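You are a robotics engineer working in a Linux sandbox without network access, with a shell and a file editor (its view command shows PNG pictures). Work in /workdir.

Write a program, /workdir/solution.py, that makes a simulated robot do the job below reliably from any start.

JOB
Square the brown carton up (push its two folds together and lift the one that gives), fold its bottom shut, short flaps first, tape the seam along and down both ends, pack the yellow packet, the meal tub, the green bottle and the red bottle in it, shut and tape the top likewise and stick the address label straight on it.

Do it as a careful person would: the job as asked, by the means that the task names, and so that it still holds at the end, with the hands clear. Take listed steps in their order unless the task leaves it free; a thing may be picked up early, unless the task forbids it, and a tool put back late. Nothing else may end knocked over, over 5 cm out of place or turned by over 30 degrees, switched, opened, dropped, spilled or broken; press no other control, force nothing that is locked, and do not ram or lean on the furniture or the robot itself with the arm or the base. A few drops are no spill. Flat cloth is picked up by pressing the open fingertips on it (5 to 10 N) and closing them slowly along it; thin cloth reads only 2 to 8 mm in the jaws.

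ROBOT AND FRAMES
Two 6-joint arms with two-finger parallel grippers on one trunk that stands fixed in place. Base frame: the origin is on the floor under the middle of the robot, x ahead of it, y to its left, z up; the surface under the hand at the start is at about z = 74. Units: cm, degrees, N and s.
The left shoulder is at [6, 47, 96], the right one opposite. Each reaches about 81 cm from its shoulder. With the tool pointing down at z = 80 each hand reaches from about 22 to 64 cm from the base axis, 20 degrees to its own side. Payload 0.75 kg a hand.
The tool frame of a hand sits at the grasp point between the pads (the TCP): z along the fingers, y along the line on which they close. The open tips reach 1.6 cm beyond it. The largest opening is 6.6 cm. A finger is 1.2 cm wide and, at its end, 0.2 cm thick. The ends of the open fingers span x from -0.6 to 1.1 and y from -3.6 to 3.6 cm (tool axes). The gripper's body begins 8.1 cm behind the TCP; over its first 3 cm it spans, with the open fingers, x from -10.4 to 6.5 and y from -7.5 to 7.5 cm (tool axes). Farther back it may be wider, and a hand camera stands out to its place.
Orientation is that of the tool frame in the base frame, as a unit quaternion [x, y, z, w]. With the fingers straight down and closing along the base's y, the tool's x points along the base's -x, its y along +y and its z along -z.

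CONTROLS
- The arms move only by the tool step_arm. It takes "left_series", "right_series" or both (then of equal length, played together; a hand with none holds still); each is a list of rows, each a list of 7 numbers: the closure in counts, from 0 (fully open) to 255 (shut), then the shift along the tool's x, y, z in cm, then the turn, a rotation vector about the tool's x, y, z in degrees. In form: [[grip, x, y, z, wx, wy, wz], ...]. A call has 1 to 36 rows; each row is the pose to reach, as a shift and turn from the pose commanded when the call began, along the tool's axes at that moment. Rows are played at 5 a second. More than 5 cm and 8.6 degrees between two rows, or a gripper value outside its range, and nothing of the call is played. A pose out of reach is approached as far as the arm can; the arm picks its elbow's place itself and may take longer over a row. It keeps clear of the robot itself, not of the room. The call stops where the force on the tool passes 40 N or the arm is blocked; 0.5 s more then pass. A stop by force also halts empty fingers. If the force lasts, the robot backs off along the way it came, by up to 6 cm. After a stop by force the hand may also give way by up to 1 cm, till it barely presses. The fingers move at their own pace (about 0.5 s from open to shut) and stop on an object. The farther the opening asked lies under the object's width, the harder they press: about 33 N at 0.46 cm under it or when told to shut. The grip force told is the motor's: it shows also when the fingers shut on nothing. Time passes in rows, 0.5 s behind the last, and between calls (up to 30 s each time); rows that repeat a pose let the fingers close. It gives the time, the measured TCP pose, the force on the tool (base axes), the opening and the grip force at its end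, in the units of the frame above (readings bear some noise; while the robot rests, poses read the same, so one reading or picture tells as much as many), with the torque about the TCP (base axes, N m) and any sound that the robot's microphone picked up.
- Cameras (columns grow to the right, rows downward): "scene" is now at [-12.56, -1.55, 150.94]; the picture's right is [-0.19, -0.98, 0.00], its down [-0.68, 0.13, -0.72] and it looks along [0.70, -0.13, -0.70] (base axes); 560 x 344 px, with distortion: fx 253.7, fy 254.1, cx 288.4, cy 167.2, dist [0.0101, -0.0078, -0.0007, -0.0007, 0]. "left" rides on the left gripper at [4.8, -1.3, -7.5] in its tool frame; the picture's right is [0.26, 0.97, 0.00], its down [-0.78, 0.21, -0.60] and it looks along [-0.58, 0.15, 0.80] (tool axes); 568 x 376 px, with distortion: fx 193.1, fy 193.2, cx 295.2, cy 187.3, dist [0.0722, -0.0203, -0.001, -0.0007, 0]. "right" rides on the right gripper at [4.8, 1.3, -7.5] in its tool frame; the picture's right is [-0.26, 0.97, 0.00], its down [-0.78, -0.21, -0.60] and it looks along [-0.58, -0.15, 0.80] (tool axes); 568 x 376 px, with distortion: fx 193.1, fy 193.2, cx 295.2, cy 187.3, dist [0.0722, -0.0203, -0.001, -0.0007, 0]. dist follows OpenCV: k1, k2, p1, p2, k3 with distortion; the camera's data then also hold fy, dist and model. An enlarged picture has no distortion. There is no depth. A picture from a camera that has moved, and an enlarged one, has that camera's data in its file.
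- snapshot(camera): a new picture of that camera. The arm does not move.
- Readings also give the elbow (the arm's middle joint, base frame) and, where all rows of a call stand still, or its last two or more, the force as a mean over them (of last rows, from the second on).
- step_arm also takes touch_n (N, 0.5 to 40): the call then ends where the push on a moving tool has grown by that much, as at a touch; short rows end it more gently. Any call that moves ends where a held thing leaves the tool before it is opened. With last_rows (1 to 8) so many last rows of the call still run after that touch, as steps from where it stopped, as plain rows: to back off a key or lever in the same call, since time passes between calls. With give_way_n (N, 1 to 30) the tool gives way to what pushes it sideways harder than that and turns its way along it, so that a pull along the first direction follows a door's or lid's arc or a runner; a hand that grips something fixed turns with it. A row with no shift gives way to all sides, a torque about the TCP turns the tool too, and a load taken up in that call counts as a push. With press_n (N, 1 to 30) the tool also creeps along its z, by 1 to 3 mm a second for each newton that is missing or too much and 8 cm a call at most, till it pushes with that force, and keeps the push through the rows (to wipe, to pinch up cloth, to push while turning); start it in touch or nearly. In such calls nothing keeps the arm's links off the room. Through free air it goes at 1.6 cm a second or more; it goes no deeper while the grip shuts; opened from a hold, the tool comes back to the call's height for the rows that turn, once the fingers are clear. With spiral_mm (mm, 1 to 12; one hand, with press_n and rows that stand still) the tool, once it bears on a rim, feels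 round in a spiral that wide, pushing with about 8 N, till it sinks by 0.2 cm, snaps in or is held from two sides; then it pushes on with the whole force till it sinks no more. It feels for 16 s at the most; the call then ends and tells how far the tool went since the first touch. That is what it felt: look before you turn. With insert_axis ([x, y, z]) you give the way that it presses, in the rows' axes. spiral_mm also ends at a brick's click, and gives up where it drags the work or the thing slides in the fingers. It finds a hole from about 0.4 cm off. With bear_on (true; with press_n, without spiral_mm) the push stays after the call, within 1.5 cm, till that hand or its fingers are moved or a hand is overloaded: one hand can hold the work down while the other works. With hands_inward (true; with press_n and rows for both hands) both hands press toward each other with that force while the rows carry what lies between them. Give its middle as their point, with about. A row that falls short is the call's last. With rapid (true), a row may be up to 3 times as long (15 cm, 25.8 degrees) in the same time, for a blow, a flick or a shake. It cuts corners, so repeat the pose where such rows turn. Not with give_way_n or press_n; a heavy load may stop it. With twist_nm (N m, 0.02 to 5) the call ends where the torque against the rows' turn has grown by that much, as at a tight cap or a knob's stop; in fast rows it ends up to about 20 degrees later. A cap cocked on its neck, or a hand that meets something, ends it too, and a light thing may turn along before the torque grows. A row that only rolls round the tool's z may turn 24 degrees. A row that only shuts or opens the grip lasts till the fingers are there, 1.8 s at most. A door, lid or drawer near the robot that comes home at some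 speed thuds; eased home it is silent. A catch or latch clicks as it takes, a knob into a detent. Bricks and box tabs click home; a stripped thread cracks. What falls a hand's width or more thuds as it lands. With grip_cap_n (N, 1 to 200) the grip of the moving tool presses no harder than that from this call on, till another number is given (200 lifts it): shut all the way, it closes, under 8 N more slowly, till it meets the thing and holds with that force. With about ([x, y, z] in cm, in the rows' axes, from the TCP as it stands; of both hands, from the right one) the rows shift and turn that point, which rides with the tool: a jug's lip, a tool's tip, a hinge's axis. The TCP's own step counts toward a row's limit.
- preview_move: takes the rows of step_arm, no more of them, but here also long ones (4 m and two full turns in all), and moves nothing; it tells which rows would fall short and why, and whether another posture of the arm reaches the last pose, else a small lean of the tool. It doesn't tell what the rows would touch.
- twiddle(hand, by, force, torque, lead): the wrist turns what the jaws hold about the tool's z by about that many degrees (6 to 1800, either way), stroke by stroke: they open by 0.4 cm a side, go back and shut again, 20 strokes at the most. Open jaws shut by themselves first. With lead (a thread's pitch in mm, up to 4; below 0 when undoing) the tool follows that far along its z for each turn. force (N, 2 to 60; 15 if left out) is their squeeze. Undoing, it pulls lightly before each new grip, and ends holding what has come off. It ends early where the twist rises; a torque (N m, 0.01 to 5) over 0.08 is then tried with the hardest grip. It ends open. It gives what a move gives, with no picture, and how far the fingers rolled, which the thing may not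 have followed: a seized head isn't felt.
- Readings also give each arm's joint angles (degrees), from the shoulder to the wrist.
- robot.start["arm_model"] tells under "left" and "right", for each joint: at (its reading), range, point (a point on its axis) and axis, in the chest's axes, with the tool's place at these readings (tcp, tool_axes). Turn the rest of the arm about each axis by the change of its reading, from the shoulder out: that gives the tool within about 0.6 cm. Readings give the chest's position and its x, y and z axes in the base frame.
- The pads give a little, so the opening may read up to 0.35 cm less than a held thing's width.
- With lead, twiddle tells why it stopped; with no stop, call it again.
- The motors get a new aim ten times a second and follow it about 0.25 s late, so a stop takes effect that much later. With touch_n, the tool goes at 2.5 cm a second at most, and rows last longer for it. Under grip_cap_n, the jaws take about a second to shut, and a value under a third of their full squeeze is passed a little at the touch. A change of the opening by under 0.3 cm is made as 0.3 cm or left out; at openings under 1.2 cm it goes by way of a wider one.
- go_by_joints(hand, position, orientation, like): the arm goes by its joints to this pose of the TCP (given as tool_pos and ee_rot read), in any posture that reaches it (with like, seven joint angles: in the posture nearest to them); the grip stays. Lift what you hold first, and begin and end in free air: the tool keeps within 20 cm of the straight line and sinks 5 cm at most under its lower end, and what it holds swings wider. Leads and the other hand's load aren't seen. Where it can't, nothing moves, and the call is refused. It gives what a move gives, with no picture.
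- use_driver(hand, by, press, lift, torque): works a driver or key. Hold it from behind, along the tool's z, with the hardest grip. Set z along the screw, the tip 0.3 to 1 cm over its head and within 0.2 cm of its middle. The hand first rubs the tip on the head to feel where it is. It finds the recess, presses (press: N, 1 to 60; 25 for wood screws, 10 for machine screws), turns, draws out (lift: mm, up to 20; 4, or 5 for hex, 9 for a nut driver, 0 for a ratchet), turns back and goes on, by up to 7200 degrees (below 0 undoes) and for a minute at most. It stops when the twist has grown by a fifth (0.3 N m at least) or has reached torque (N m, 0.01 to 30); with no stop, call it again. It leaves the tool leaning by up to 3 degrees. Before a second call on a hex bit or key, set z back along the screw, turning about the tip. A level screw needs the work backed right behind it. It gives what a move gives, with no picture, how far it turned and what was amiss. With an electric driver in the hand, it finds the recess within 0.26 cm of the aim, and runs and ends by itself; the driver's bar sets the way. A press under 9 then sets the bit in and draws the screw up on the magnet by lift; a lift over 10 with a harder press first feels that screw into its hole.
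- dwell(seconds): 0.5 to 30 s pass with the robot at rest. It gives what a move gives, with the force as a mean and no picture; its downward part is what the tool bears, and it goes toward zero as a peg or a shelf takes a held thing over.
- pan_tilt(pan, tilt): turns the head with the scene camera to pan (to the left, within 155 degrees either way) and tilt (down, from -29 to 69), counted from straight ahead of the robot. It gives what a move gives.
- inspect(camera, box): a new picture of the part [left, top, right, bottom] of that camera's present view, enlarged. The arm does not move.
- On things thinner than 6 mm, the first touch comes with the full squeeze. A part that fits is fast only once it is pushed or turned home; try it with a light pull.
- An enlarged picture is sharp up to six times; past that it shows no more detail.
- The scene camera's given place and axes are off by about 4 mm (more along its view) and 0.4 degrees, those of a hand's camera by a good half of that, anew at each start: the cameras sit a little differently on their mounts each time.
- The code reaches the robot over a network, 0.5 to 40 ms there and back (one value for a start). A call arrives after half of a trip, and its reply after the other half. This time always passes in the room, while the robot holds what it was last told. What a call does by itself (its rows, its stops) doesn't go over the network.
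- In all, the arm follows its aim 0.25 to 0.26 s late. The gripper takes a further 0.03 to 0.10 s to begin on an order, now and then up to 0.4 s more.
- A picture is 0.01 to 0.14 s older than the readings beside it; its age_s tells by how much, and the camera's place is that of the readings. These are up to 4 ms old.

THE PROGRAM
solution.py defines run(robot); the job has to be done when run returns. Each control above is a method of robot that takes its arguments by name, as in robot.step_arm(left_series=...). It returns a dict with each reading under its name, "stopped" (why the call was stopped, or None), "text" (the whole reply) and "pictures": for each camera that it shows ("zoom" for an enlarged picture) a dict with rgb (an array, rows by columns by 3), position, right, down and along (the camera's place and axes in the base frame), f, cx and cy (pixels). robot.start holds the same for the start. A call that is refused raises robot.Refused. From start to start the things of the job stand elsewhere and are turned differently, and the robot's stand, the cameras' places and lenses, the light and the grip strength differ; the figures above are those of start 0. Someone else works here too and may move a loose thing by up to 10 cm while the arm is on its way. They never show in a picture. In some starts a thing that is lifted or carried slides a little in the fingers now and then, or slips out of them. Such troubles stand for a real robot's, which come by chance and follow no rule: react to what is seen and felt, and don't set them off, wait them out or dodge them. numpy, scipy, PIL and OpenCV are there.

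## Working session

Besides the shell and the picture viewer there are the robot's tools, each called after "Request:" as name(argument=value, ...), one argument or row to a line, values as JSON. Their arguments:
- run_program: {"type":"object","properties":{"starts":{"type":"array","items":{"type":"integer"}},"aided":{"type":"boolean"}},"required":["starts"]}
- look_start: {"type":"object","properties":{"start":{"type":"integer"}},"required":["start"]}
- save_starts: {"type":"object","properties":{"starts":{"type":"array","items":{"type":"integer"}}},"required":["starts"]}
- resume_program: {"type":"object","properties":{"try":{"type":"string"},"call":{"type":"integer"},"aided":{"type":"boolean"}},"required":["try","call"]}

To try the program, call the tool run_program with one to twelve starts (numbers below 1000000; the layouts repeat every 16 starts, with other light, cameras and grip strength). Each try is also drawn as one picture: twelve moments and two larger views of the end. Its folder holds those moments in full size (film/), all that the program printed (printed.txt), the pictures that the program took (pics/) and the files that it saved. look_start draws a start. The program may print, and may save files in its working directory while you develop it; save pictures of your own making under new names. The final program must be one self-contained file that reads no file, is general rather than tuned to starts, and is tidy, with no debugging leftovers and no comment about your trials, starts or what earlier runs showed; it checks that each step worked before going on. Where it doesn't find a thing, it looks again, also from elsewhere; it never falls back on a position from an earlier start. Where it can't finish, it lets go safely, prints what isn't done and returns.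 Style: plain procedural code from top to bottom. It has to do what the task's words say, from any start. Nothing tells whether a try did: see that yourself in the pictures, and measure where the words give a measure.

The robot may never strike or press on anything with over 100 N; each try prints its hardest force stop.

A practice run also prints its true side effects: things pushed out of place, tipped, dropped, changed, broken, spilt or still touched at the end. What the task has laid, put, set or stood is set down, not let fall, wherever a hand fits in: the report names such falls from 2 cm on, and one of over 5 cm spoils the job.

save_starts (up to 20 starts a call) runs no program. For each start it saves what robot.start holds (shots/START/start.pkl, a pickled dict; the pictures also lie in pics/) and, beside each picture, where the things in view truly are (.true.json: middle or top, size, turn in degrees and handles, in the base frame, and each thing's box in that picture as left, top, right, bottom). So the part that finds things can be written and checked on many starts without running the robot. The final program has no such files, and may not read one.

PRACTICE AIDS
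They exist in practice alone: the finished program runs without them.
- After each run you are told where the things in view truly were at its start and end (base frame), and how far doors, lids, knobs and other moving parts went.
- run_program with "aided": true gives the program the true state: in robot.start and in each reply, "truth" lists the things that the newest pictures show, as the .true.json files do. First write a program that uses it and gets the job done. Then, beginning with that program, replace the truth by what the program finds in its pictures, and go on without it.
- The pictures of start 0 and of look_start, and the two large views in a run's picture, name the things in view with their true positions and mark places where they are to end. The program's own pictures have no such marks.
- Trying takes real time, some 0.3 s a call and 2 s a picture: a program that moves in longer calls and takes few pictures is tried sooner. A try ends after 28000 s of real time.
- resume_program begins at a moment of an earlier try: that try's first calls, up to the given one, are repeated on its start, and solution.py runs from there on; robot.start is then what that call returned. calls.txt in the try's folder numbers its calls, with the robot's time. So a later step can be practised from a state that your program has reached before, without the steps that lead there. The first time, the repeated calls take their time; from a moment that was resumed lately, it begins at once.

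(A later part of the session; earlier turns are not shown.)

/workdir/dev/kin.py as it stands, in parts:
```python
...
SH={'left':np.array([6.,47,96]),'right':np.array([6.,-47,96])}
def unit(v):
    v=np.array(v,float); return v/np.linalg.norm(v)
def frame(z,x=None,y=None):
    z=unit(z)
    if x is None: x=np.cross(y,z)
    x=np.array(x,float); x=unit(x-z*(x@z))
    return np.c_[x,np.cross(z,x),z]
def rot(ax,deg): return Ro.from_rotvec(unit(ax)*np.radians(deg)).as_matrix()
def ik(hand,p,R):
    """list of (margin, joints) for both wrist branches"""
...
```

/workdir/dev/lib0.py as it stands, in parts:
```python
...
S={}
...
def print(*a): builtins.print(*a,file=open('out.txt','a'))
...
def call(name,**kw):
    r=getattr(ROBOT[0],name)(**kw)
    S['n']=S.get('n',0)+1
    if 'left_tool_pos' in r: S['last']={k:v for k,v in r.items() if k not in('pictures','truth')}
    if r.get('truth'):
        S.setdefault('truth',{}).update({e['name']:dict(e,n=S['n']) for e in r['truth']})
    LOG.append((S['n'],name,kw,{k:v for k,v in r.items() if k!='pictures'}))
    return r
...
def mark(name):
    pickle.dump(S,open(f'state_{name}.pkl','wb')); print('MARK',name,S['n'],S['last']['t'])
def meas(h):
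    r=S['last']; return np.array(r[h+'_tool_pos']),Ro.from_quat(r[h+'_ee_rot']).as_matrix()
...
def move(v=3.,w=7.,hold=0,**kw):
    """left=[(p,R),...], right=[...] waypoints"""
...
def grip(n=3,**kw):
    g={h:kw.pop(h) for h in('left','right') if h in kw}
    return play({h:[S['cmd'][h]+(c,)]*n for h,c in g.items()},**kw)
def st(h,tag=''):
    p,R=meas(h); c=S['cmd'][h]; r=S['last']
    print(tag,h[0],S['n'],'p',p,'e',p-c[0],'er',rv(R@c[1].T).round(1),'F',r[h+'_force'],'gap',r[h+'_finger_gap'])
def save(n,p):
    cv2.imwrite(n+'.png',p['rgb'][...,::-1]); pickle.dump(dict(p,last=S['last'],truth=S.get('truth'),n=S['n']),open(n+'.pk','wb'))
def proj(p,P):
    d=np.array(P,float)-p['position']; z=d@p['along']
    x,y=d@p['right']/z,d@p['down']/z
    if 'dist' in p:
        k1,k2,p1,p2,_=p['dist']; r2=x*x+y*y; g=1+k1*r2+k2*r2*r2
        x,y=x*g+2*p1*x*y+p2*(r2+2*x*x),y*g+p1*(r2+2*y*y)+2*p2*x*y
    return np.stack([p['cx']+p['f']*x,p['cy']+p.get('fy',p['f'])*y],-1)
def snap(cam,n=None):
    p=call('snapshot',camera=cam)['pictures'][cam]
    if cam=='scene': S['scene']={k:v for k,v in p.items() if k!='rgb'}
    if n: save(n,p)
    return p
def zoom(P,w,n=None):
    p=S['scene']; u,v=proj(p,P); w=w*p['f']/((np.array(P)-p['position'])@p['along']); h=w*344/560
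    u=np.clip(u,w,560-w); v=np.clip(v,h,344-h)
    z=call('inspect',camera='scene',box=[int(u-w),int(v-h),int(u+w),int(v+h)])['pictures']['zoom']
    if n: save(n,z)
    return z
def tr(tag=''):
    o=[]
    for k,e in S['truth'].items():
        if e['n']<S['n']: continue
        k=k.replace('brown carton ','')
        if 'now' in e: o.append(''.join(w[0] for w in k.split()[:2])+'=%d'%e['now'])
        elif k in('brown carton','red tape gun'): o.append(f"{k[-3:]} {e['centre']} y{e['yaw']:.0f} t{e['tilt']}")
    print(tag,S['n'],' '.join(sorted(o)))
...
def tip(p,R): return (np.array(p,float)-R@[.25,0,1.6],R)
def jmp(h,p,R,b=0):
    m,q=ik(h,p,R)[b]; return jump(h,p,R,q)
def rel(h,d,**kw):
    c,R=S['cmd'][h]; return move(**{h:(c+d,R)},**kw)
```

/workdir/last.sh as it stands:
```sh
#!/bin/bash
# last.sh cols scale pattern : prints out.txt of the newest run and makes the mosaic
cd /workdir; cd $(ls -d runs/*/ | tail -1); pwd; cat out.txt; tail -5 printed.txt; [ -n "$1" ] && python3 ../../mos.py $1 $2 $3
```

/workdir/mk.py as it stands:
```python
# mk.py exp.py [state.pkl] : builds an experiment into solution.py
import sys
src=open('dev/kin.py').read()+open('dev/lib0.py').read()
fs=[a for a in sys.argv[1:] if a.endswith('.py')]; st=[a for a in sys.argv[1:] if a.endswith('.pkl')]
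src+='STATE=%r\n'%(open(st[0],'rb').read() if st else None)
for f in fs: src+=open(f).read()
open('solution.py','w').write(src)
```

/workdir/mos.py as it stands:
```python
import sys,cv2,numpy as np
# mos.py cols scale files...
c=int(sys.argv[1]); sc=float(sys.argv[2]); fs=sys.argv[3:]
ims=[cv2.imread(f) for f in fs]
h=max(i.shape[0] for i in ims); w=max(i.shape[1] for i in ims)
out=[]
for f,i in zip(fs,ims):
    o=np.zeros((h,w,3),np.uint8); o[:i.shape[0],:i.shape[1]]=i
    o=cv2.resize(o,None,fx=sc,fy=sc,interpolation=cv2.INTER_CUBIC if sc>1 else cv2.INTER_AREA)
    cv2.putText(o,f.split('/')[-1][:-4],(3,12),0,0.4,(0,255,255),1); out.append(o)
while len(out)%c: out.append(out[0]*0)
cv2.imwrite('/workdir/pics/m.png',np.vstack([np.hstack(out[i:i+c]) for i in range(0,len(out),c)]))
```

```bash
cd /workdir; ./last.sh 4 .75 'a?.png'
```

```text
/workdir/runs/011_start6
 r 22 p [ 46.18 -38.62  76.11] e [-0.42 -1.91  0.16] er [-0.8  1.3 -1.5] F [-4.2, -7.1, 2.4] gap 6.58
 l 22 p [46.9  -0.71 76.47] e [0.2  1.44 0.3 ] er [1.7 1.1 0.9] F [-10.6, 13.2, 5.9] gap 6.58
 r 23 p [ 46.46 -38.26  81.12] e [-0.14 -1.92  0.29] er [-1.4  0.9 -2.1] F [-5.6, -8.0, 2.3] gap 6.58
 l 23 p [47.24 -0.49 76.47] e [0.54 1.66 0.3 ] er [1.7 1.2 1.2] F [-7.1, 12.3, 7.2] gap 6.58
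 24 bb=0 bt=0 bw=178 fb=0 ft=0 lb=0 lt=0 lw=2 rb=0 ton [47.3, -11.4, 75.7] y-93 t8
 r 25 p [ 48.03 -35.94  88.2 ] e [ 1.43 -4.72  0.67] er [ 0.3  0.2 -5.9] F [2.3, -24.4, 2.8] gap 6.58
 l 25 p [48.26  0.51 76.51] e [1.56 2.66 0.34] er [1.7 1.4 2.4] F [-5.7, 16.0, 11.2] gap 6.59
 26 bb=0 bt=0 bw=178 fb=0 ft=0 lb=0 lt=0 lw=2 rb=0 ton [48.4, -9.8, 78.0] y-92 t20
STOP 27 row 5 (right hand): the arm was blocked (hand on something outside)
 r 27 p [ 48.51 -35.21  89.6 ] e [0. 0. 0.] er [0. 0. 0.] F [-2.7, 0.4, 2.3] gap 6.58
 l 27 p [48.6   0.86 76.56] e [1.9  3.01 0.39] er [1.5 1.7 2.7] F [0.8, 0.4, 1.6] gap 6.59
 28 bb=0 bt=0 bw=178 fb=0 ft=0 lb=0 lt=0 lw=2 rb=0 ton [48.8, -9.4, 78.4] y-92 t23
MARK s90 28 44.5
 30 bw=178 fb=0 ft=0 gun [51.1, -65.7, 76.9] y10 t0 lb=0 lt=0 lw=2 rb=0 ton [48.8, -10.4, 74.2] y-92 t0
 32 bw=178 fb=0 ft=0 gun [51.1, -65.7, 76.9] y10 t0 lb=0 lt=0 lw=2 rb=0 ton [48.8, -10.4, 74.2] y-92 t0
real 27
```

View /workdir/pics/m.png

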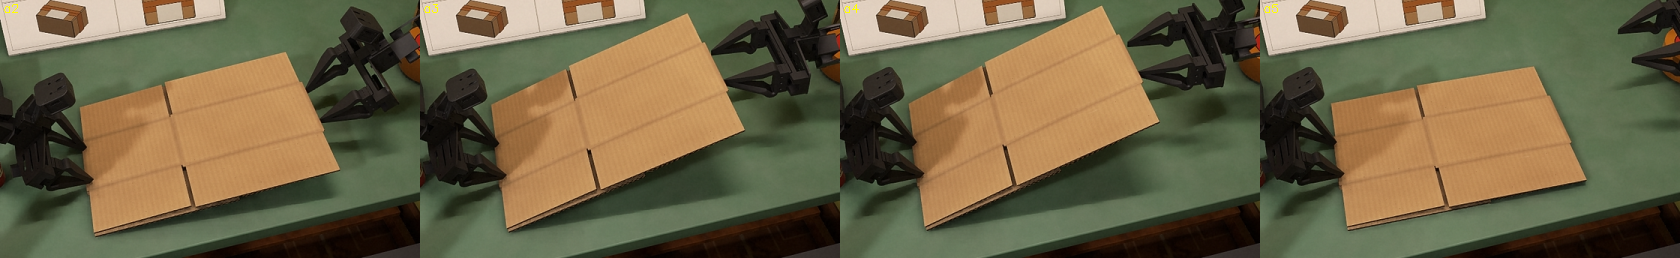

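```bash
cd /workdir; cat >> dev/lib0.py <<'E'
def hzoom(cam,P,w,n):
    p=snap(cam); u,v=proj(p,P); w=min(w*p['f']/((np.array(P)-p['position'])@p['along']),283); h=w*376/568
    u=np.clip(u,w,568-w); v=np.clip(v,h,376-h)
    z=call('inspect',camera=cam,box=[int(u-w),int(v-h),int(u+w),int(v+h)])['pictures']['zoom']; save(n,z); return z
def aim(h,cam,target,xdir):
    sg=1 if h=='left' else -1
    look=unit(unit([-.58,.15*sg,.8])-.5*np.array([-.78,.21*sg,-.6]))
    R=Ro.align_vectors([unit(np.array(target)-cam),xdir],[look,[0,0,1]],weights=[1e3,1])[0].as_matrix()
    return np.array(cam)-R@[4.8,-1.3*sg,-7.5],R
E
cat > dev/e5.py <<'E'
def main():
    c=S['c']; RL=frame([0,-1,-1],y=[1,0,0]); RR=frame([0,.7,-1],y=[-1,0,0])
    back=S['cmd']['right']; rel('right',[0,-2,12])
    for i,(T,d) in enumerate([(c+[-5.3,-26,.7],[-7,-8,2.5]),(c+[-12.8,-8,.5],[-11,-1,1.5])]):
        P,R=aim('right',T+d,T,Z); print(P,ik('right',P,R))
        b=int(np.argmax([m for m,q in ik('right',P,R)]))
        jmp('right',P+[0,0,10],R,b); move(right=(P+[0,0,.5],R)); hzoom('right',T,3.5+3*i,f'a{i}'); rel('right',[0,0,10])
    jmp('right',back[0]+[0,0,10],back[1]); move(right=(back[0]+[0,0,.2],back[1]))
    rel('left',[0,0,.1])
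    for k in range(7):
        r=move(right=(S['cmd']['right'][0]+[0,1,0],RR),left=(S['cmd']['left'][0]+[-.4,-.7,0],RL),v=.5); st('right'); st('left'); snap('scene'); tr()
        if r['stopped']: break
    zoom([45,-20,80],32,'a5'); tr()
E
python3 mk.py dev/e5.py runs/010_start6/state_sq.pkl
```

```text
(no output)
```

Request:
resume_program(
  try="010_start6",
  call=21,
  aided=true,
)

```text
start 6: the program crashed; ended at 42 s after 7 calls; force stops 2, the hardest at 49 N; side effects: none; picture: runs/012_start6/film.png
truly, at the start (base frame, cm): brown carton middle [50.0, -4.0, 74.2], turned -90.0 degrees; yellow packet middle [54.6, 31.7, 75.7], turned -180.0 degrees; brown carton inside top [45.3, -4.0, 81.8], turned -90.0 degrees; meal tub middle [49.8, 24.4, 76.2], turned 177.0 degrees; green bottle middle [33.6, 21.8, 78.2], turned -9.0 degrees; red bottle middle [49.0, 13.8, 78.2], turned 50.0 degrees; address label middle [61.0, 17.0, 81.5], turned -90.0 degrees; brown carton left bottom flap middle [41.3, -0.5, 74.8], turned to 0.0 degrees (shut 90.0, open 0.0); brown carton front bottom flap middle [40.9, -4.0, 74.2], turned to 0.0 degrees (shut 90.0, open 0.0); brown carton back bottom flap middle [40.9, -19.0, 75.1], turned to 0.0 degrees (shut 90.0, open 0.0); brown carton left wall middle [50.0, -0.5, 74.8], turned to 2.0 degrees (shut 90.0, open 0.0); label feeder middle [63.6, 17.0, 77.7], turned -90.0 degrees; brown carton back wall middle [50.0, -19.0, 75.1], turned to 178.0 degrees (shut 90.0, open 0.0); brown carton left top flap middle [58.7, -0.5, 74.8], turned to 0.0 degrees (shut 90.0, open 0.0)
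truly, at the end (base frame, cm): brown carton middle [46.1, -12.3, 74.2], turned -89.0 degrees; yellow packet middle [54.6, 31.7, 75.7], turned -180.0 degrees; brown carton inside top [41.4, -12.4, 81.8], turned -89.0 degrees; meal tub middle [49.8, 24.4, 76.2], turned 177.0 degrees; green bottle middle [33.6, 21.8, 78.2], turned -9.0 degrees; red bottle middle [49.0, 13.8, 78.2], turned 50.0 degrees; address label middle [61.0, 17.0, 81.5], turned -90.0 degrees; brown carton left wall middle [46.1, -8.8, 74.8], turned to 2.0 degrees (shut 90.0, open 0.0); brown carton left bottom flap middle [37.3, -8.9, 74.8], turned to 0.0 degrees (shut 90.0, open 0.0); brown carton left top flap middle [54.8, -8.6, 74.8], turned to 0.0 degrees (shut 90.0, open 0.0); brown carton front bottom flap middle [37.0, -12.4, 74.2], turned to 0.0 degrees (shut 90.0, open 0.0); brown carton front top flap middle [55.2, -12.1, 74.2], turned to -0.0 degrees (shut 90.0, open 0.0); brown carton right bottom flap middle [37.7, -30.9, 74.4], turned to 0.1 degrees (shut 90.0, open 0.0); brown carton right wall middle [46.5, -30.8, 74.4], turned to 2.0 degrees (shut 90.0, open 0.0); brown carton back bottom flap middle [37.3, -27.4, 75.1], turned to 0.0 degrees (shut 90.0, open 0.0); brown carton back wall middle [46.4, -27.3, 75.1], turned to 178.0 degrees (shut 90.0, open 0.0)
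truly, parts that move: brown carton left bottom flap turns from 90 (shut) to 0 (open) degrees: 0 at the start, 0 to 0 on the way, 0 at the end; brown carton front bottom flap turns from 90 (shut) to 0 (open) degrees: 0 at the start, 0 to 0 on the way, 0 at the end; brown carton back bottom flap turns from 90 (shut) to 0 (open) degrees: 0 at the start, 0 to 0 on the way, 0 at the end; brown carton left wall turns from 90 (shut) to 0 (open) degrees: 2 at the start, 2 to 2 on the way, 2 at the end; brown carton back wall turns from 90 (shut) to 0 (open) degrees: 178 at the start, 178 to 178 on the way, 178 at the end; brown carton left top flap turns from 90 (shut) to 0 (open) degrees: 0 at the start, 0 to 0 on the way, 0 at the end; brown carton right wall turns from 90 (shut) to 0 (open) degrees: 2 at the start, 2 to 2 on the way, 2 at the end; brown carton right bottom flap turns from 90 (shut) to 0 (open) degrees: 0.1 at the start, 0.1 to 0.1 on the way, 0.1 at the end
Traceback (most recent call last):
  File "solution.py", line 143, in run
    try: main()
         ~~~~^^
  File "solution.py", line 172, in main
    jmp('right',P+[0,0,10],R,b); move(right=(P+[0,0,.5],R)); hzoom('right',T,3.5+3*i,f'a{i}'); rel('right',[0,0,10])
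    ~~~^^^^^^^^^^^^^^^^^^^^^^^^
  File "solution.py", line 153, in jmp
    m,q=ik(h,p,R)[b]; return jump(h,p,R,q)
                             ~~~~^^^^^^^^^
  File "solution.py", line 62, in jump
    r=call('go_by_joints',hand=h,position=[float(x) for x in p],orientation=Ro.from_matrix(R).as_quat().tolist(),**kw)
  File "solution.py", line 47, in call
    r=getattr(ROBOT[0],name)(**kw)
Refused: it found no way there; nothing moved
```

```bash
cd /workdir; ./last.sh 3 1 'a?.png' | cut -c1-150
```

```text
/workdir/runs/012_start6
[ 38.44 -40.76  72.03] [(np.float64(2.1416327301855063), array([-24.43,  67.86,   0.  , 129.25, 106.93,  91.89, -29.7 ])), (np.float64(2.1416327301855
STOP 24 row 2 (right hand): the force on the tool passed its limit at 49 N (the readings are from after the stop)
[ 29.96 -20.44  71.55] [(np.float64(-0.7568757576031118), array([  80.63,   70.76,    0.  ,  119.22, -103.95,   94.87,   -3.64])), (np.float64(-1.3635
real 10
           ~~~~~~~~~~~~^^
Refused: it found no way there; nothing moved
```

View /workdir/pics/m.png

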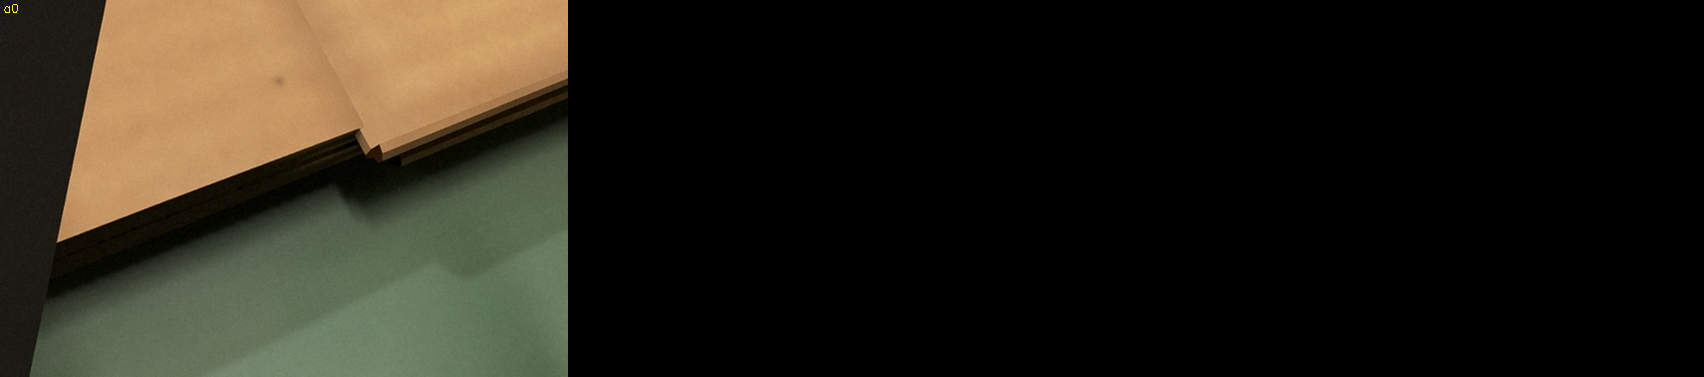

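```bash
cd /workdir; cat > dev/e5.py <<'E'
def sh(tag=''):
    r=S['last']; print(tag,*[f"{h[0]} {meas(h)[0]} e{(meas(h)[0]-S['cmd'][h][0]).round(1)} F{np.round(r[h+'_force'])}" for h in SH])
def ang():
    snap('scene'); T=S['truth']; e=T['brown carton']; return T['brown carton left wall']['now'],e['centre'],e['yaw'],e['tilt']
def main():
    c=S['c']; RL=frame([0,-1,-1],y=[1,0,0]); RR=frame([0,.7,-1],y=[-1,0,0])
    move(right=(S['cmd']['right'][0]+[0,3,.2],RR),left=(S['cmd']['left'][0]+[0,-2,.1],RL),v=.5)
    for k in range(6):
        r=move(right=(S['cmd']['right'][0]+[-.1,1.3,0],RR),left=(S['cmd']['left'][0]+[-.6,-.9,0],RL),v=.5); sh(ang())
        if r['stopped']: break
    for k in range(3):
        r=rel('right',[0,0,.7],v=.3); sh(ang())
    zoom([45,-20,80],32,'a5'); tr()
E
python3 mk.py dev/e5.py runs/010_start6/state_sq.pkl
```

```text
(no output)
```

Request:
resume_program(
  try="010_start6",
  call=21,
  aided=true,
)

```text
start 6: the program ran to its end; ended at 48 s after 20 calls; force stops 0; side effects: order left is still touched; picture: runs/013_start6/film.png
truly, at the start (base frame, cm): brown carton middle [50.0, -4.0, 74.2], turned -90.0 degrees; yellow packet middle [54.6, 31.7, 75.7], turned -180.0 degrees; brown carton inside top [45.3, -4.0, 81.8], turned -90.0 degrees; meal tub middle [49.8, 24.4, 76.2], turned 177.0 degrees; green bottle middle [33.6, 21.8, 78.2], turned -9.0 degrees; red bottle middle [49.0, 13.8, 78.2], turned 50.0 degrees; address label middle [61.0, 17.0, 81.5], turned -90.0 degrees; brown carton left bottom flap middle [41.3, -0.5, 74.8], turned to 0.0 degrees (shut 90.0, open 0.0); brown carton front bottom flap middle [40.9, -4.0, 74.2], turned to 0.0 degrees (shut 90.0, open 0.0); brown carton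 back bottom flap middle [40.9, -19.0, 75.1], turned to 0.0 degrees (shut 90.0, open 0.0); brown carton left wall middle [50.0, -0.5, 74.8], turned to 2.0 degrees (shut 90.0, open 0.0); label feeder middle [63.6, 17.0, 77.7], turned -90.0 degrees; brown carton back wall middle [50.0, -19.0, 75.1], turned to 178.0 degrees (shut 90.0, open 0.0); brown carton left top flap middle [58.7, -0.5, 74.8], turned to 0.0 degrees (shut 90.0, open 0.0)
truly, at the end (base frame, cm): brown carton middle [46.0, -4.7, 74.2], turned -92.0 degrees; yellow packet middle [54.6, 31.7, 75.7], turned -180.0 degrees; brown carton inside top [41.3, -4.5, 81.8], turned -92.0 degrees; meal tub middle [49.8, 24.4, 76.2], turned 177.0 degrees; green bottle middle [33.6, 21.8, 78.2], turned -9.0 degrees; red bottle middle [49.0, 13.8, 78.2], turned 50.0 degrees; address label middle [61.0, 17.0, 81.5], turned -90.0 degrees; brown carton left wall middle [46.2, -1.2, 74.8], turned to 2.0 degrees (shut 90.0, open 0.0); brown carton front bottom flap middle [36.9, -4.3, 74.2], turned to 0.2 degrees (shut 90.0, open 0.0); brown carton left bottom flap middle [37.4, -0.8, 74.8], turned to -0.0 degrees (shut 90.0, open 0.0); brown carton right wall middle [45.3, -23.2, 74.4], turned to 2.0 degrees (shut 90.0, open 0.0); brown carton back wall middle [45.4, -19.6, 75.1], turned to 178.0 degrees (shut 90.0, open 0.0); brown carton right bottom flap middle [36.5, -22.8, 74.4], turned to 0.1 degrees (shut 90.0, open 0.0); brown carton right top flap middle [54.0, -23.5, 74.4], turned to 0.1 degrees (shut 90.0, open 0.0); brown carton front top flap middle [55.2, -5.1, 74.2], turned to 0.2 degrees (shut 90.0, open 0.0); brown carton left top flap middle [54.9, -1.5, 74.8], turned to 0.0 degrees (shut 90.0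, open 0.0)
truly, parts that move: brown carton left bottom flap turns from 90 (shut) to 0 (open) degrees: 0 at the start, 0 to 0 on the way, -0 at the end; brown carton front bottom flap turns from 90 (shut) to 0 (open) degrees: 0 at the start, 0 to 0.2 on the way, 0.2 at the end; brown carton back bottom flap turns from 90 (shut) to 0 (open) degrees: 0 at the start, 0 to 0 on the way, 0 at the end; brown carton left wall turns from 90 (shut) to 0 (open) degrees: 2 at the start, 2 to 2 on the way, 2 at the end; brown carton back wall turns from 90 (shut) to 0 (open) degrees: 178 at the start, 178 to 178 on the way, 178 at the end; brown carton left top flap turns from 90 (shut) to 0 (open) degrees: 0 at the start, 0 to 0 on the way, 0 at the end; brown carton right wall turns from 90 (shut) to 0 (open) degrees: 2 at the start, 2 to 2 on the way, 2 at the end; brown carton right bottom flap turns from 90 (shut) to 0 (open) degrees: 0.1 at the start, 0.1 to 0.1 on the way, 0.1 at the end
```

```bash
cd /workdir; ./last.sh 1 1 'a?.png' | cut -c1-200
```

```text
/workdir/runs/013_start6
(2.0, [46.5, -11.4, 74.2], -92.0, 0) l [45.79 -0.29 76.48] e[0.3 1.5 0.2] F[-8. 11.  6.] r [ 45.73 -38.19  76.19] e[-0.3 -1.5 -0.1] F[ 6. -6. -5.]
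(2.0, [46.7, -11.2, 74.2], -93.0, 0) l [46.12 -0.28 76.49] e[1.2 2.4 0.2] F[-7. 14.  7.] r [ 45.92 -38.05  76.21] e[ 0.  -2.6 -0.1] F[  4. -12.  -3.]
(2.0, [46.9, -11.1, 74.2], -94.0, 0) l [46.53 -0.32 76.5 ] e[2.2 3.2 0.2] F[-7. 18.  8.] r [ 46.2  -37.94  76.23] e[ 0.4 -3.8 -0.1] F[  4. -17.  -1.]
(2.0, [46.9, -8.0, 74.2], -94.0, 0) l [45.4  -2.19 76.81] e[1.7 2.3 0.5] F[-5.  9.  5.] r [ 45.83 -34.89  76.35] e[ 0.1 -2.1  0. ] F[ 2. -5. -4.]
(2.0, [46.3, -6.2, 74.2], -93.0, 0) l [43.89 -4.01 76.97] e[0.8 1.3 0.7] F[-4.  9.  8.] r [ 45.44 -32.98  76.39] e[-0.2 -1.5  0.1] F[ 0. -6. -1.]
(2.0, [46.2, -5.0, 74.2], -92.0, 0) l [43.27 -5.05 77.04] e[0.8 1.2 0.8] F[-4.  9.  5.] r [ 45.38 -31.85  76.4 ] e[-0.1 -1.6  0.1] F[-2. -4. -0.]
(2.0, [46.1, -4.7, 74.2], -92.0, 0) l [43.03 -5.26 77.06] e[0.5 1.  0.8] F[-4.  8.  6.] r [ 45.2  -31.52  76.54] e[-0.3 -1.3 -0.5] F[ 4. -4. -5.]
(2.0, [46.1, -4.6, 74.2], -92.0, 0) l [42.97 -5.33 77.02] e[0.5 0.9 0.8] F[-4.  8.  6.] r [ 44.93 -30.58  77.45] e[-0.6 -0.4 -0.3] F[ 3. -0. -5.]
(2.0, [46.0, -4.7, 74.2], -92.0, 0) l [42.95 -5.36 77.02] e[0.5 0.9 0.8] F[-4.  8.  6.] r [ 44.93 -30.54  78.07] e[-0.6 -0.3 -0.3] F[ 4. -0. -4.]
 41 bb=0 bw=178 fb=0 ft=0 lb=0 lt=0 lw=2 rb=0 rw=2 ton [46.0, -4.7, 74.2] y-92 t0
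real 27
```

```bash
cd /workdir; cat >> dev/lib0.py <<'E'
def sh(tag=''):
    r=S['last']; print(tag,*[f"{h[0]} {meas(h)[0]} e{(meas(h)[0]-S['cmd'][h][0]).round(1)} F{np.round(r[h+'_force'])}" for h in SH])
def ang():
    T=S['truth']; e=T['brown carton']; return T['brown carton left wall']['now'],e['centre'],e['yaw'],e['tilt']
E
cat > dev/e5.py <<'E'
def main():
    c=S['c']; RL=frame([0,-.84,-1],x=[-1,0,0]); RR=frame([0,.58,-1],y=[-1,0,0])
    rel('left',[0,-3,6]); grip(left=255)
    move(left=tip(c+[0,11.5,6],RL),right=tip(c+[0.3,-26.6,2],RR)); move(left=tip(c+[0,11.5,2],RL))
    rel('left',[0,0,-4],v=.3,touch_n=4); rel('right',[0,0,-4],v=.3,touch_n=4); sh()
    move(right=(S['cmd']['right'][0]+[0,1.5,0],RR),left=(S['cmd']['left'][0]+[0,-1.5,0],RL),v=.5)
    zoom([45,-3,76],10,'a0')
    for k in range(6):
        r=move(right=(S['cmd']['right'][0]+[-.2,1.0,0],RR),left=(S['cmd']['left'][0]+[-.9,-.9,0],RL),v=.5); sh(ang())
        if r['stopped'] or ang()[0]>10: break
    zoom([45,-20,80],32,'a5'); tr()
E
python3 mk.py dev/e5.py runs/010_start6/state_sq.pkl
```

```text
(no output)
```

Request:
resume_program(
  try="010_start6",
  call=21,
  aided=true,
)

```text
start 6: the program ran to its end; ended at 54 s after 15 calls; force stops 0; side effects: order right is still touched; picture: runs/014_start6/film.png
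truly, at the start (base frame, cm): brown carton middle [50.0, -4.0, 74.2], turned -90.0 degrees; yellow packet middle [54.6, 31.7, 75.7], turned -180.0 degrees; brown carton inside top [45.3, -4.0, 81.8], turned -90.0 degrees; meal tub middle [49.8, 24.4, 76.2], turned 177.0 degrees; green bottle middle [33.6, 21.8, 78.2], turned -9.0 degrees; red bottle middle [49.0, 13.8, 78.2], turned 50.0 degrees; address label middle [61.0, 17.0, 81.5], turned -90.0 degrees; brown carton left bottom flap middle [41.3, -0.5, 74.8], turned to 0.0 degrees (shut 90.0, open 0.0); brown carton front bottom flap middle [40.9, -4.0, 74.2], turned to 0.0 degrees (shut 90.0, open 0.0); brown carton back bottom flap middle [40.9, -19.0, 75.1], turned to 0.0 degrees (shut 90.0, open 0.0); brown carton left wall middle [50.0, -0.5, 74.8], turned to 2.0 degrees (shut 90.0, open 0.0); label feeder middle [63.6, 17.0, 77.7], turned -90.0 degrees; brown carton back wall middle [50.0, -19.0, 75.1], turned to 178.0 degrees (shut 90.0, open 0.0); brown carton left top flap middle [58.7, -0.5, 74.8], turned to 0.0 degrees (shut 90.0, open 0.0)
truly, at the end (base frame, cm): brown carton middle [46.6, -5.9, 74.2], turned -91.0 degrees; yellow packet middle [54.6, 31.7, 75.7], turned -180.0 degrees; brown carton inside top [41.9, -5.8, 81.8], turned -91.0 degrees; meal tub middle [49.8, 24.4, 76.2], turned 177.0 degrees; green bottle middle [33.6, 21.8, 78.2], turned -9.0 degrees; red bottle middle [49.0, 13.8, 78.2], turned 50.0 degrees; address label middle [61.0, 17.0, 81.5], turned -90.0 degrees; brown carton front bottom flap middle [37.4, -5.6, 74.2], turned to 0.0 degrees (shut 90.0, open 0.0); brown carton left bottom flap middle [37.9, -2.1, 74.8], turned to 0.0 degrees (shut 90.0, open 0.0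); brown carton left wall middle [46.7, -2.4, 74.8], turned to 2.0 degrees (shut 90.0, open 0.0); brown carton right wall middle [46.1, -24.4, 74.4], turned to 2.0 degrees (shut 90.0, open 0.0); brown carton right bottom flap middle [37.4, -24.2, 74.4], turned to 0.1 degrees (shut 90.0, open 0.0); brown carton back wall middle [46.2, -20.9, 75.1], turned to 178.0 degrees (shut 90.0, open 0.0); brown carton right top flap middle [54.8, -24.6, 74.4], turned to 0.1 degrees (shut 90.0, open 0.0); brown carton back bottom flap middle [37.1, -20.6, 75.1], turned to 0.0 degrees (shut 90.0, open 0.0); brown carton left top flap middle [55.4, -2.6, 74.8], turned to 0.0 degrees (shut 90.0, open 0.0)
truly, parts that move: brown carton left bottom flap turns from 90 (shut) to 0 (open) degrees: 0 at the start, 0 to 0 on the way, 0 at the end; brown carton front bottom flap turns from 90 (shut) to 0 (open) degrees: 0 at the start, 0 to 0 on the way, 0 at the end; brown carton back bottom flap turns from 90 (shut) to 0 (open) degrees: 0 at the start, 0 to 0 on the way, 0 at the end; brown carton left wall turns from 90 (shut) to 0 (open) degrees: 2 at the start, 2 to 2 on the way, 2 at the end; brown carton back wall turns from 90 (shut) to 0 (open) degrees: 178 at the start, 178 to 178 on the way, 178 at the end; brown carton left top flap turns from 90 (shut) to 0 (open) degrees: 0 at the start, 0 to 0 on the way, 0 at the end; brown carton right wall turns from 90 (shut) to 0 (open) degrees: 2 at the start, 2 to 2 on the way, 2 at the end; brown carton right bottom flap turns from 90 (shut) to 0 (open) degrees: 0.1 at the start, 0.1 to 0.1 on the way, 0.1 at the end
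```

```bash
cd /workdir; ./last.sh 2 1 'a?.png' | cut -c1-200
```

```text
/workdir/runs/014_start6
STOP 26 row 4 (left hand): touch
STOP 27 row 9 (right hand): touch
 l [45.3   0.18 77.71] e[-1.1 -0.   0. ] F[0. 0. 0.] r [ 45.77 -39.6   76.08] e[-0.6 -0.1  0. ] F[-0. -0.  1.]
(2.0, [46.5, -11.0, 74.2], -91.0, 0) l [44.59 -2.11 78.02] e[-0.9  0.1  0.3] F[2. 0. 0.] r [ 45.92 -37.77  76.05] e[-0.3 -0.8 -0. ] F[ 5. -2.  2.]
(2.0, [46.5, -9.8, 74.2], -91.0, 0) l [43.71 -2.97 78.  ] e[-0.8  0.1  0.3] F[-2.  3.  1.] r [ 45.7  -36.59  76.06] e[-0.3 -0.6 -0. ] F[ 3. -1. -1.]
(2.0, [46.6, -9.4, 74.2], -92.0, 0) l [42.8  -3.86 77.97] e[-0.9  0.1  0.3] F[-3.  4.  2.] r [ 45.62 -36.21  76.05] e[-0.2 -1.2 -0. ] F[ 5. -4.  1.]
(2.0, [46.5, -7.9, 74.2], -91.0, 0) l [41.94 -4.65 77.97] e[-0.8  0.2  0.3] F[-6.  8.  3.] r [ 45.31 -34.66  76.06] e[-0.3 -0.7 -0. ] F[ 6. -2. -1.]
(2.0, [46.5, -6.6, 74.2], -91.0, 0) l [40.99 -5.54 77.84] e[-0.9  0.2  0.1] F[-6.  8.  4.] r [ 45.08 -33.45  76.06] e[-0.3 -0.5 -0. ] F[ 5. -0. -0.]
(2.0, [46.6, -5.9, 74.2], -91.0, 0) l [40.05 -6.42 77.89] e[-0.9  0.3  0.2] F[-6.  7.  3.] r [ 44.9  -32.66  76.07] e[-0.3 -0.7 -0. ] F[ 4. -0. -2.]
 36 bb=0 bw=178 fb=0 ft=0 lb=0 lt=0 lw=2 rb=0 rw=2 ton [46.6, -5.9, 74.2] y-91 t0
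real 28
```

View /workdir/pics/m.png

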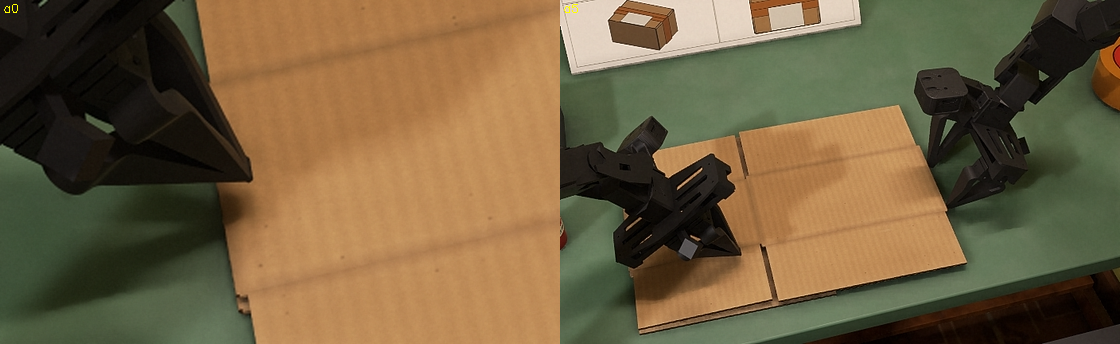

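```bash
cd /workdir; sed -i 's/touch_n=4/touch_n=10/g' dev/e5.py; python3 mk.py dev/e5.py runs/010_start6/state_sq.pkl
```

```text
(no output)
```

Request:
resume_program(
  try="010_start6",
  call=21,
  aided=true,
)

```text
start 6: the program ran to its end; ended at 55 s after 14 calls; force stops 0; side effects: order is still touched; order right is still touched; order left is still touched; picture: runs/015_start6/film.png
truly, at the start (base frame, cm): brown carton middle [50.0, -4.0, 74.2], turned -90.0 degrees; yellow packet middle [54.6, 31.7, 75.7], turned -180.0 degrees; brown carton inside top [45.3, -4.0, 81.8], turned -90.0 degrees; meal tub middle [49.8, 24.4, 76.2], turned 177.0 degrees; green bottle middle [33.6, 21.8, 78.2], turned -9.0 degrees; red bottle middle [49.0, 13.8, 78.2], turned 50.0 degrees; address label middle [61.0, 17.0, 81.5], turned -90.0 degrees; brown carton left bottom flap middle [41.3, -0.5, 74.8], turned to 0.0 degrees (shut 90.0, open 0.0); brown carton front bottom flap middle [40.9, -4.0, 74.2], turned to 0.0 degrees (shut 90.0, open 0.0); brown carton back bottom flap middle [40.9, -19.0, 75.1], turned to 0.0 degrees (shut 90.0, open 0.0); brown carton left wall middle [50.0, -0.5, 74.8], turned to 2.0 degrees (shut 90.0, open 0.0); label feeder middle [63.6, 17.0, 77.7], turned -90.0 degrees; brown carton back wall middle [50.0, -19.0, 75.1], turned to 178.0 degrees (shut 90.0, open 0.0); brown carton left top flap middle [58.7, -0.5, 74.8], turned to 0.0 degrees (shut 90.0, open 0.0)
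truly, at the end (base frame, cm): brown carton middle [46.6, -12.5, 74.2], turned -92.0 degrees; yellow packet middle [54.6, 31.7, 75.7], turned -180.0 degrees; brown carton inside top [41.9, -12.4, 81.9], turned -92.0 degrees; meal tub middle [49.8, 24.4, 76.2], turned 177.0 degrees; green bottle middle [33.6, 21.8, 78.2], turned -9.0 degrees; red bottle middle [49.2, 14.1, 78.2], turned 50.0 degrees; address label middle [61.0, 17.0, 81.5], turned -90.0 degrees; brown carton left wall middle [46.7, -9.0, 74.8], turned to 2.0 degrees (shut 90.0, open 0.0); brown carton right wall middle [46.0, -31.0, 74.4], turned to 2.0 degrees (shut 90.0, open 0.0); brown carton left bottom flap middle [38.0, -8.7, 74.8], turned to 0.0 degrees (shut 90.0, open 0.0); brown carton back wall middle [46.1, -27.5, 75.1], turned to 178.0 degrees (shut 90.0, open 0.0); brown carton left top flap middle [55.4, -9.3, 74.8], turned to 0.0 degrees (shut 90.0, open 0.0); brown carton right bottom flap middle [37.2, -30.7, 74.4], turned to 0.1 degrees (shut 90.0, open 0.0); brown carton back top flap middle [55.2, -27.8, 75.1], turned to 0.0 degrees (shut 90.0, open 0.0); brown carton front bottom flap middle [37.5, -12.2, 74.2], turned to 0.1 degrees (shut 90.0, open 0.0); brown carton front top flap middle [55.7, -12.8, 74.2], turned to 0.0 degrees (shut 90.0, open 0.0)
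truly, parts that move: brown carton left bottom flap turns from 90 (shut) to 0 (open) degrees: 0 at the start, 0 to 0 on the way, 0 at the end; brown carton front bottom flap turns from 90 (shut) to 0 (open) degrees: 0 at the start, 0 to 0.1 on the way, 0.1 at the end; brown carton back bottom flap turns from 90 (shut) to 0 (open) degrees: 0 at the start, 0 to 0 on the way, 0 at the end; brown carton left wall turns from 90 (shut) to 0 (open) degrees: 2 at the start, 2 to 2 on the way, 2 at the end; brown carton back wall turns from 90 (shut) to 0 (open) degrees: 178 at the start, 178 to 178 on the way, 178 at the end; brown carton left top flap turns from 90 (shut) to 0 (open) degrees: 0 at the start, 0 to 0 on the way, 0 at the end; brown carton right wall turns from 90 (shut) to 0 (open) degrees: 2 at the start, 2 to 2 on the way, 2 at the end; brown carton right bottom flap turns from 90 (shut) to 0 (open) degrees: 0.1 at the start, 0.1 to 0.1 on the way, 0.1 at the end
```

```bash
cd /workdir; ./last.sh 2 1 'a?.png' | cut -c1-200
```

```text
/workdir/runs/015_start6
STOP 26 row 11 (left hand): touch
STOP 27 row 10 (right hand): touch
 l [45.19  0.39 75.32] e[-1.2  0.2  0. ] F[1. 0. 1.] r [ 45.79 -39.58  76.06] e[-0.6 -0.1  0. ] F[ 1. -1.  2.]
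(2.0, [46.3, -12.4, 74.2], -90.0, 0) l [45.8  -0.71 75.58] e[0.3 1.5 0.3] F[2. 6. 2.] r [ 46.   -39.33  76.02] e[-0.2 -2.3 -0. ] F[  1. -10.   5.]
(2.0, [46.3, -12.4, 74.2], -90.0, 0) l [45.86 -0.7  75.57] e[1.3 2.4 0.2] F[ 1. 12.  8.] r [ 45.99 -39.29  75.97] e[-0.  -3.3 -0.1] F[  1. -15.   5.]
(2.0, [46.4, -12.4, 74.2], -91.0, 0) l [46.05 -0.73 75.6 ] e[2.4 3.2 0.3] F[ 1. 16.  9.] r [ 46.3  -39.37  76.02] e[ 0.5 -4.4 -0. ] F[  4. -19.   3.]
(2.0, [46.4, -12.5, 74.2], -91.0, 0) l [46.15 -0.77 75.61] e[3.4 4.1 0.3] F[-5. 24. 14.] r [ 46.47 -39.44  76.  ] e[ 0.9 -5.5 -0.1] F[  3. -24.   5.]
STOP 34 row 3 (right hand): the arm was blocked (hand on something outside)
(2.0, [46.6, -12.5, 74.2], -92.0, 0) l [46.35 -0.7  75.62] e[0. 0. 0.] F[-0.  0. -0.] r [ 46.56 -39.46  76.05] e[0. 0. 0.] F[-2. -0.  0.]
 35 bt=0 bw=178 fb=0 ft=0 lb=0 lt=0 lw=2 rb=0 rw=2 ton [46.6, -12.5, 74.2] y-92 t0
real 29
```

```bash
cd /workdir; python3 - <<'E'
s=open('dev/e5.py').read()
s=s[:s.index("    zoom([45,-3")]+'''
    mark('t')
    for k in range(7):
        up=k in (2,3)
        r=move(right=(S['cmd']['right'][0]+([0,0,1] if up else [-.3,.8,0]),RR),left=(S['cmd']['left'][0]+([0,0,0] if up else [-.7,-.8,0]),RL),v=.3); sh(ang())
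        if k==3: hzoom('right',meas('right')[0]+RR@[0,3.3,1.6],3,'a1'); hzoom('left',meas('left')[0]+RL@[0,0,1.6],3,'a0')
        if r['stopped'] or ang()[0]>10: break
    zoom([45,-20,80],32,'a5'); tr()
'''
open('dev/e5.py','w').write(s)
E
python3 mk.py dev/e5.py runs/010_start6/state_sq.pkl
```

```text
(no output)
```

Request:
resume_program(
  try="010_start6",
  call=21,
  aided=true,
)

```text
start 6: the program ran to its end; ended at 58 s after 19 calls; force stops 0; side effects: order is still touched; order right is still touched; order back is still touched; order left is still touched; picture: runs/016_start6/film.png
truly, at the start (base frame, cm): brown carton middle [50.0, -4.0, 74.2], turned -90.0 degrees; yellow packet middle [54.6, 31.7, 75.7], turned -180.0 degrees; brown carton inside top [45.3, -4.0, 81.8], turned -90.0 degrees; meal tub middle [49.8, 24.4, 76.2], turned 177.0 degrees; green bottle middle [33.6, 21.8, 78.2], turned -9.0 degrees; red bottle middle [49.0, 13.8, 78.2], turned 50.0 degrees; address label middle [61.0, 17.0, 81.5], turned -90.0 degrees; brown carton left bottom flap middle [41.3, -0.5, 74.8], turned to 0.0 degrees (shut 90.0, open 0.0); brown carton front bottom flap middle [40.9, -4.0, 74.2], turned to 0.0 degrees (shut 90.0, open 0.0); brown carton back bottom flap middle [40.9, -19.0, 75.1], turned to 0.0 degrees (shut 90.0, open 0.0); brown carton left wall middle [50.0, -0.5, 74.8], turned to 2.0 degrees (shut 90.0, open 0.0); label feeder middle [63.6, 17.0, 77.7], turned -90.0 degrees; brown carton back wall middle [50.0, -19.0, 75.1], turned to 178.0 degrees (shut 90.0, open 0.0); brown carton left top flap middle [58.7, -0.5, 74.8], turned to 0.0 degrees (shut 90.0, open 0.0)
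truly, at the end (base frame, cm): brown carton middle [46.5, -12.4, 74.2], turned -93.0 degrees; yellow packet middle [54.6, 31.7, 75.7], turned -180.0 degrees; brown carton inside top [41.8, -12.2, 81.8], turned -93.0 degrees; meal tub middle [49.8, 24.4, 76.2], turned 177.0 degrees; green bottle middle [33.6, 21.8, 78.2], turned -9.0 degrees; red bottle middle [49.2, 14.1, 78.2], turned 50.0 degrees; address label middle [61.0, 17.0, 81.5], turned -90.0 degrees; brown carton left wall middle [46.7, -8.9, 75.4], turned to 6.2 degrees (shut 90.0, open 0.0); brown carton right wall middle [45.4, -30.9, 75.0], turned to 6.2 degrees (shut 90.0, open 0.0); brown carton left bottom flap middle [38.0, -8.4, 75.4], turned to 0.0 degrees (shut 90.0, open 0.0); brown carton back wall middle [45.6, -27.3, 76.2], turned to 173.8 degrees (shut 90.0, open 0.0); brown carton right top flap middle [54.2, -31.4, 75.0], turned to 0.1 degrees (shut 90.0, open 0.0); brown carton right bottom flap middle [36.7, -30.4, 75.0], turned to 0.1 degrees (shut 90.0, open 0.0); brown carton left top flap middle [55.4, -9.4, 75.4], turned to 0.0 degrees (shut 90.0, open 0.0); brown carton back top flap middle [54.8, -27.8, 76.2], turned to 0.0 degrees (shut 90.0, open 0.0); brown carton front bottom flap middle [37.4, -11.9, 74.2], turned to 0.0 degrees (shut 90.0, open 0.0)
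truly, parts that move: brown carton left bottom flap turns from 90 (shut) to 0 (open) degrees: 0 at the start, 0 to 0 on the way, 0 at the end; brown carton front bottom flap turns from 90 (shut) to 0 (open) degrees: 0 at the start, 0 to 0 on the way, 0 at the end; brown carton back bottom flap turns from 90 (shut) to 0 (open) degrees: 0 at the start, 0 to 0 on the way, 0 at the end; brown carton left wall turns from 90 (shut) to 0 (open) degrees: 2 at the start, 2 to 6.5 on the way, 6.2 at the end; brown carton back wall turns from 90 (shut) to 0 (open) degrees: 178 at the start, 173.5 to 178 on the way, 173.8 at the end; brown carton left top flap turns from 90 (shut) to 0 (open) degrees: 0 at the start, 0 to 0 on the way, 0 at the end; brown carton right wall turns from 90 (shut) to 0 (open) degrees: 2 at the start, 2 to 6.5 on the way, 6.2 at the end; brown carton right bottom flap turns from 90 (shut) to 0 (open) degrees: 0.1 at the start, 0.1 to 0.1 on the way, 0.1 at the end
```

```bash
cd /workdir; ./last.sh 3 .9 'a?.png' | cut -c1-200
```

```text
/workdir/runs/016_start6
STOP 26 row 12 (left hand): touch
STOP 27 row 9 (right hand): touch
 l [45.24  0.34 75.33] e[-1.1  0.1  0. ] F[2. 1. 1.] r [ 45.77 -39.6   76.08] e[-0.6 -0.1  0. ] F[-1.  2.  1.]
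MARK t 28 48.8
(2.0, [46.2, -12.4, 74.2], -90.0, 0) l [45.7  -0.68 75.58] e[0.1 1.4 0.2] F[-7. 12.  6.] r [ 45.97 -39.37  76.03] e[-0.1 -2.2 -0. ] F[  2. -10.   4.]
(2.0, [46.3, -12.4, 74.2], -90.0, 0) l [45.92 -0.71 75.6 ] e[1.  2.2 0.3] F[-6. 14.  8.] r [ 45.95 -39.32  75.99] e[ 0.1 -2.9 -0.1] F[  4. -14.   2.]
(2.6, [46.2, -12.4, 74.2], -91.0, 0) l [45.96 -0.71 75.61] e[1.  2.2 0.3] F[-6. 15.  7.] r [ 45.7  -39.23  76.42] e[-0.1 -2.8 -0.7] F[  5. -12.  -5.]
(6.2, [46.2, -12.4, 74.2], -91.0, 0) l [45.97 -0.71 75.61] e[1.  2.2 0.3] F[-4. 14.  6.] r [ 45.6  -39.14  77.35] e[-0.2 -2.8 -0.7] F[  4. -11.  -5.]
(6.5, [46.2, -12.4, 74.2], -92.0, 0) l [46.11 -0.7  75.63] e[1.9 3.  0.3] F[-7. 20.  9.] r [ 45.49 -39.11  77.42] e[-0.  -3.5 -0.7] F[  6. -16.  -3.]
(6.5, [46.3, -12.4, 74.2], -93.0, 0) l [46.35 -0.73 75.63] e[2.8 3.7 0.3] F[-8. 25. 12.] r [ 45.35 -39.09  77.43] e[ 0.1 -4.3 -0.6] F[  5. -19.  -3.]
(6.2, [46.5, -12.4, 74.2], -93.0, 0) l [46.61 -0.72 75.64] e[3.8 4.6 0.3] F[-10.  29.  13.] r [ 45.2  -39.07  77.33] e[ 0.3 -5.1 -0.8] F[  4. -23.  -2.]
 40 bt=0 bw=173 fb=0 lb=0 lt=0 lw=6 rb=0 rt=0 rw=6 ton [46.5, -12.4, 74.2] y-93 t0
real 44
```

View /workdir/pics/m.png

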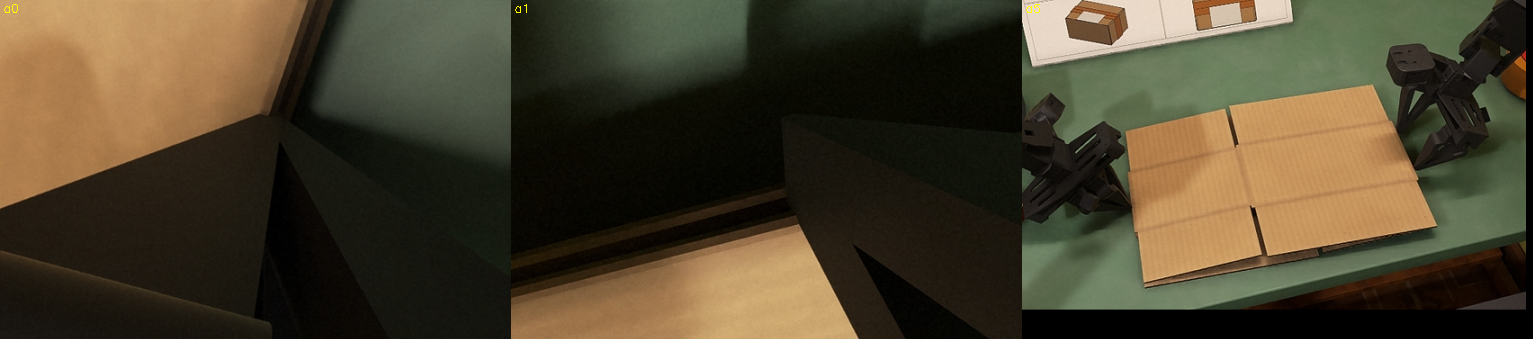

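```bash
cd /workdir; sed -n '1p;27,29p' runs/016_start6/calls.txt
cat > dev/e6.py <<'E'
def main():
    c=S['c']; RL=S['cmd']['left'][1]; RR=S['cmd']['right'][1]
    move(right=(S['cmd']['right'][0]+[-.3,3.1,0],RR),left=(S['cmd']['left'][0]+[-1,-3,0],RL),v=.5)
    h=c+[0,-11,0.15]; L0=S['cmd']['left'][0]
    def arc(t):
        a=np.radians(t); pre=np.interp(t,[10,30,60,90],[2.8,1.8,1,.6]); R=rot(X,0)@RR
        return (h+[0.4,-15*np.cos(a)+pre,15*np.sin(a)+np.interp(t,[2,10,60,90],[0,.7,0,-.3])]-R@[-.6,0,1.6],R)
    def lf(t): return (L0+np.array([1,3,0])*np.interp(t,[10,30,60],[0,.3,.5]),RL)
    for i,(a,b) in enumerate([(2,30),(30,60),(60,90)]):
        ts=range(a+2,b+1,2)
        move(right=[arc(t) for t in ts],left=[lf(t) for t in ts]); sh(ang())
    zoom([45,-15,82],28,'a0')
    mark('s90')
    for t in (90,100,106):
        move(right=arc(t),v=1); sh(ang())
        rel('right',[0,-3,0],v=.5); sh(ang()); rel('right',[0,-3,0],v=.5); sh(ang())
        call('dwell',seconds=5); sh(ang())
    zoom([45,-15,82],28,'a1'); tr()
E
python3 mk.py dev/e6.py runs/016_start6/state_t.pkl
```

```text
1 1.2 s pan_tilt
27 47.7 s step_arm
28 48.8 s step_arm
29 50.1 s step_arm
```

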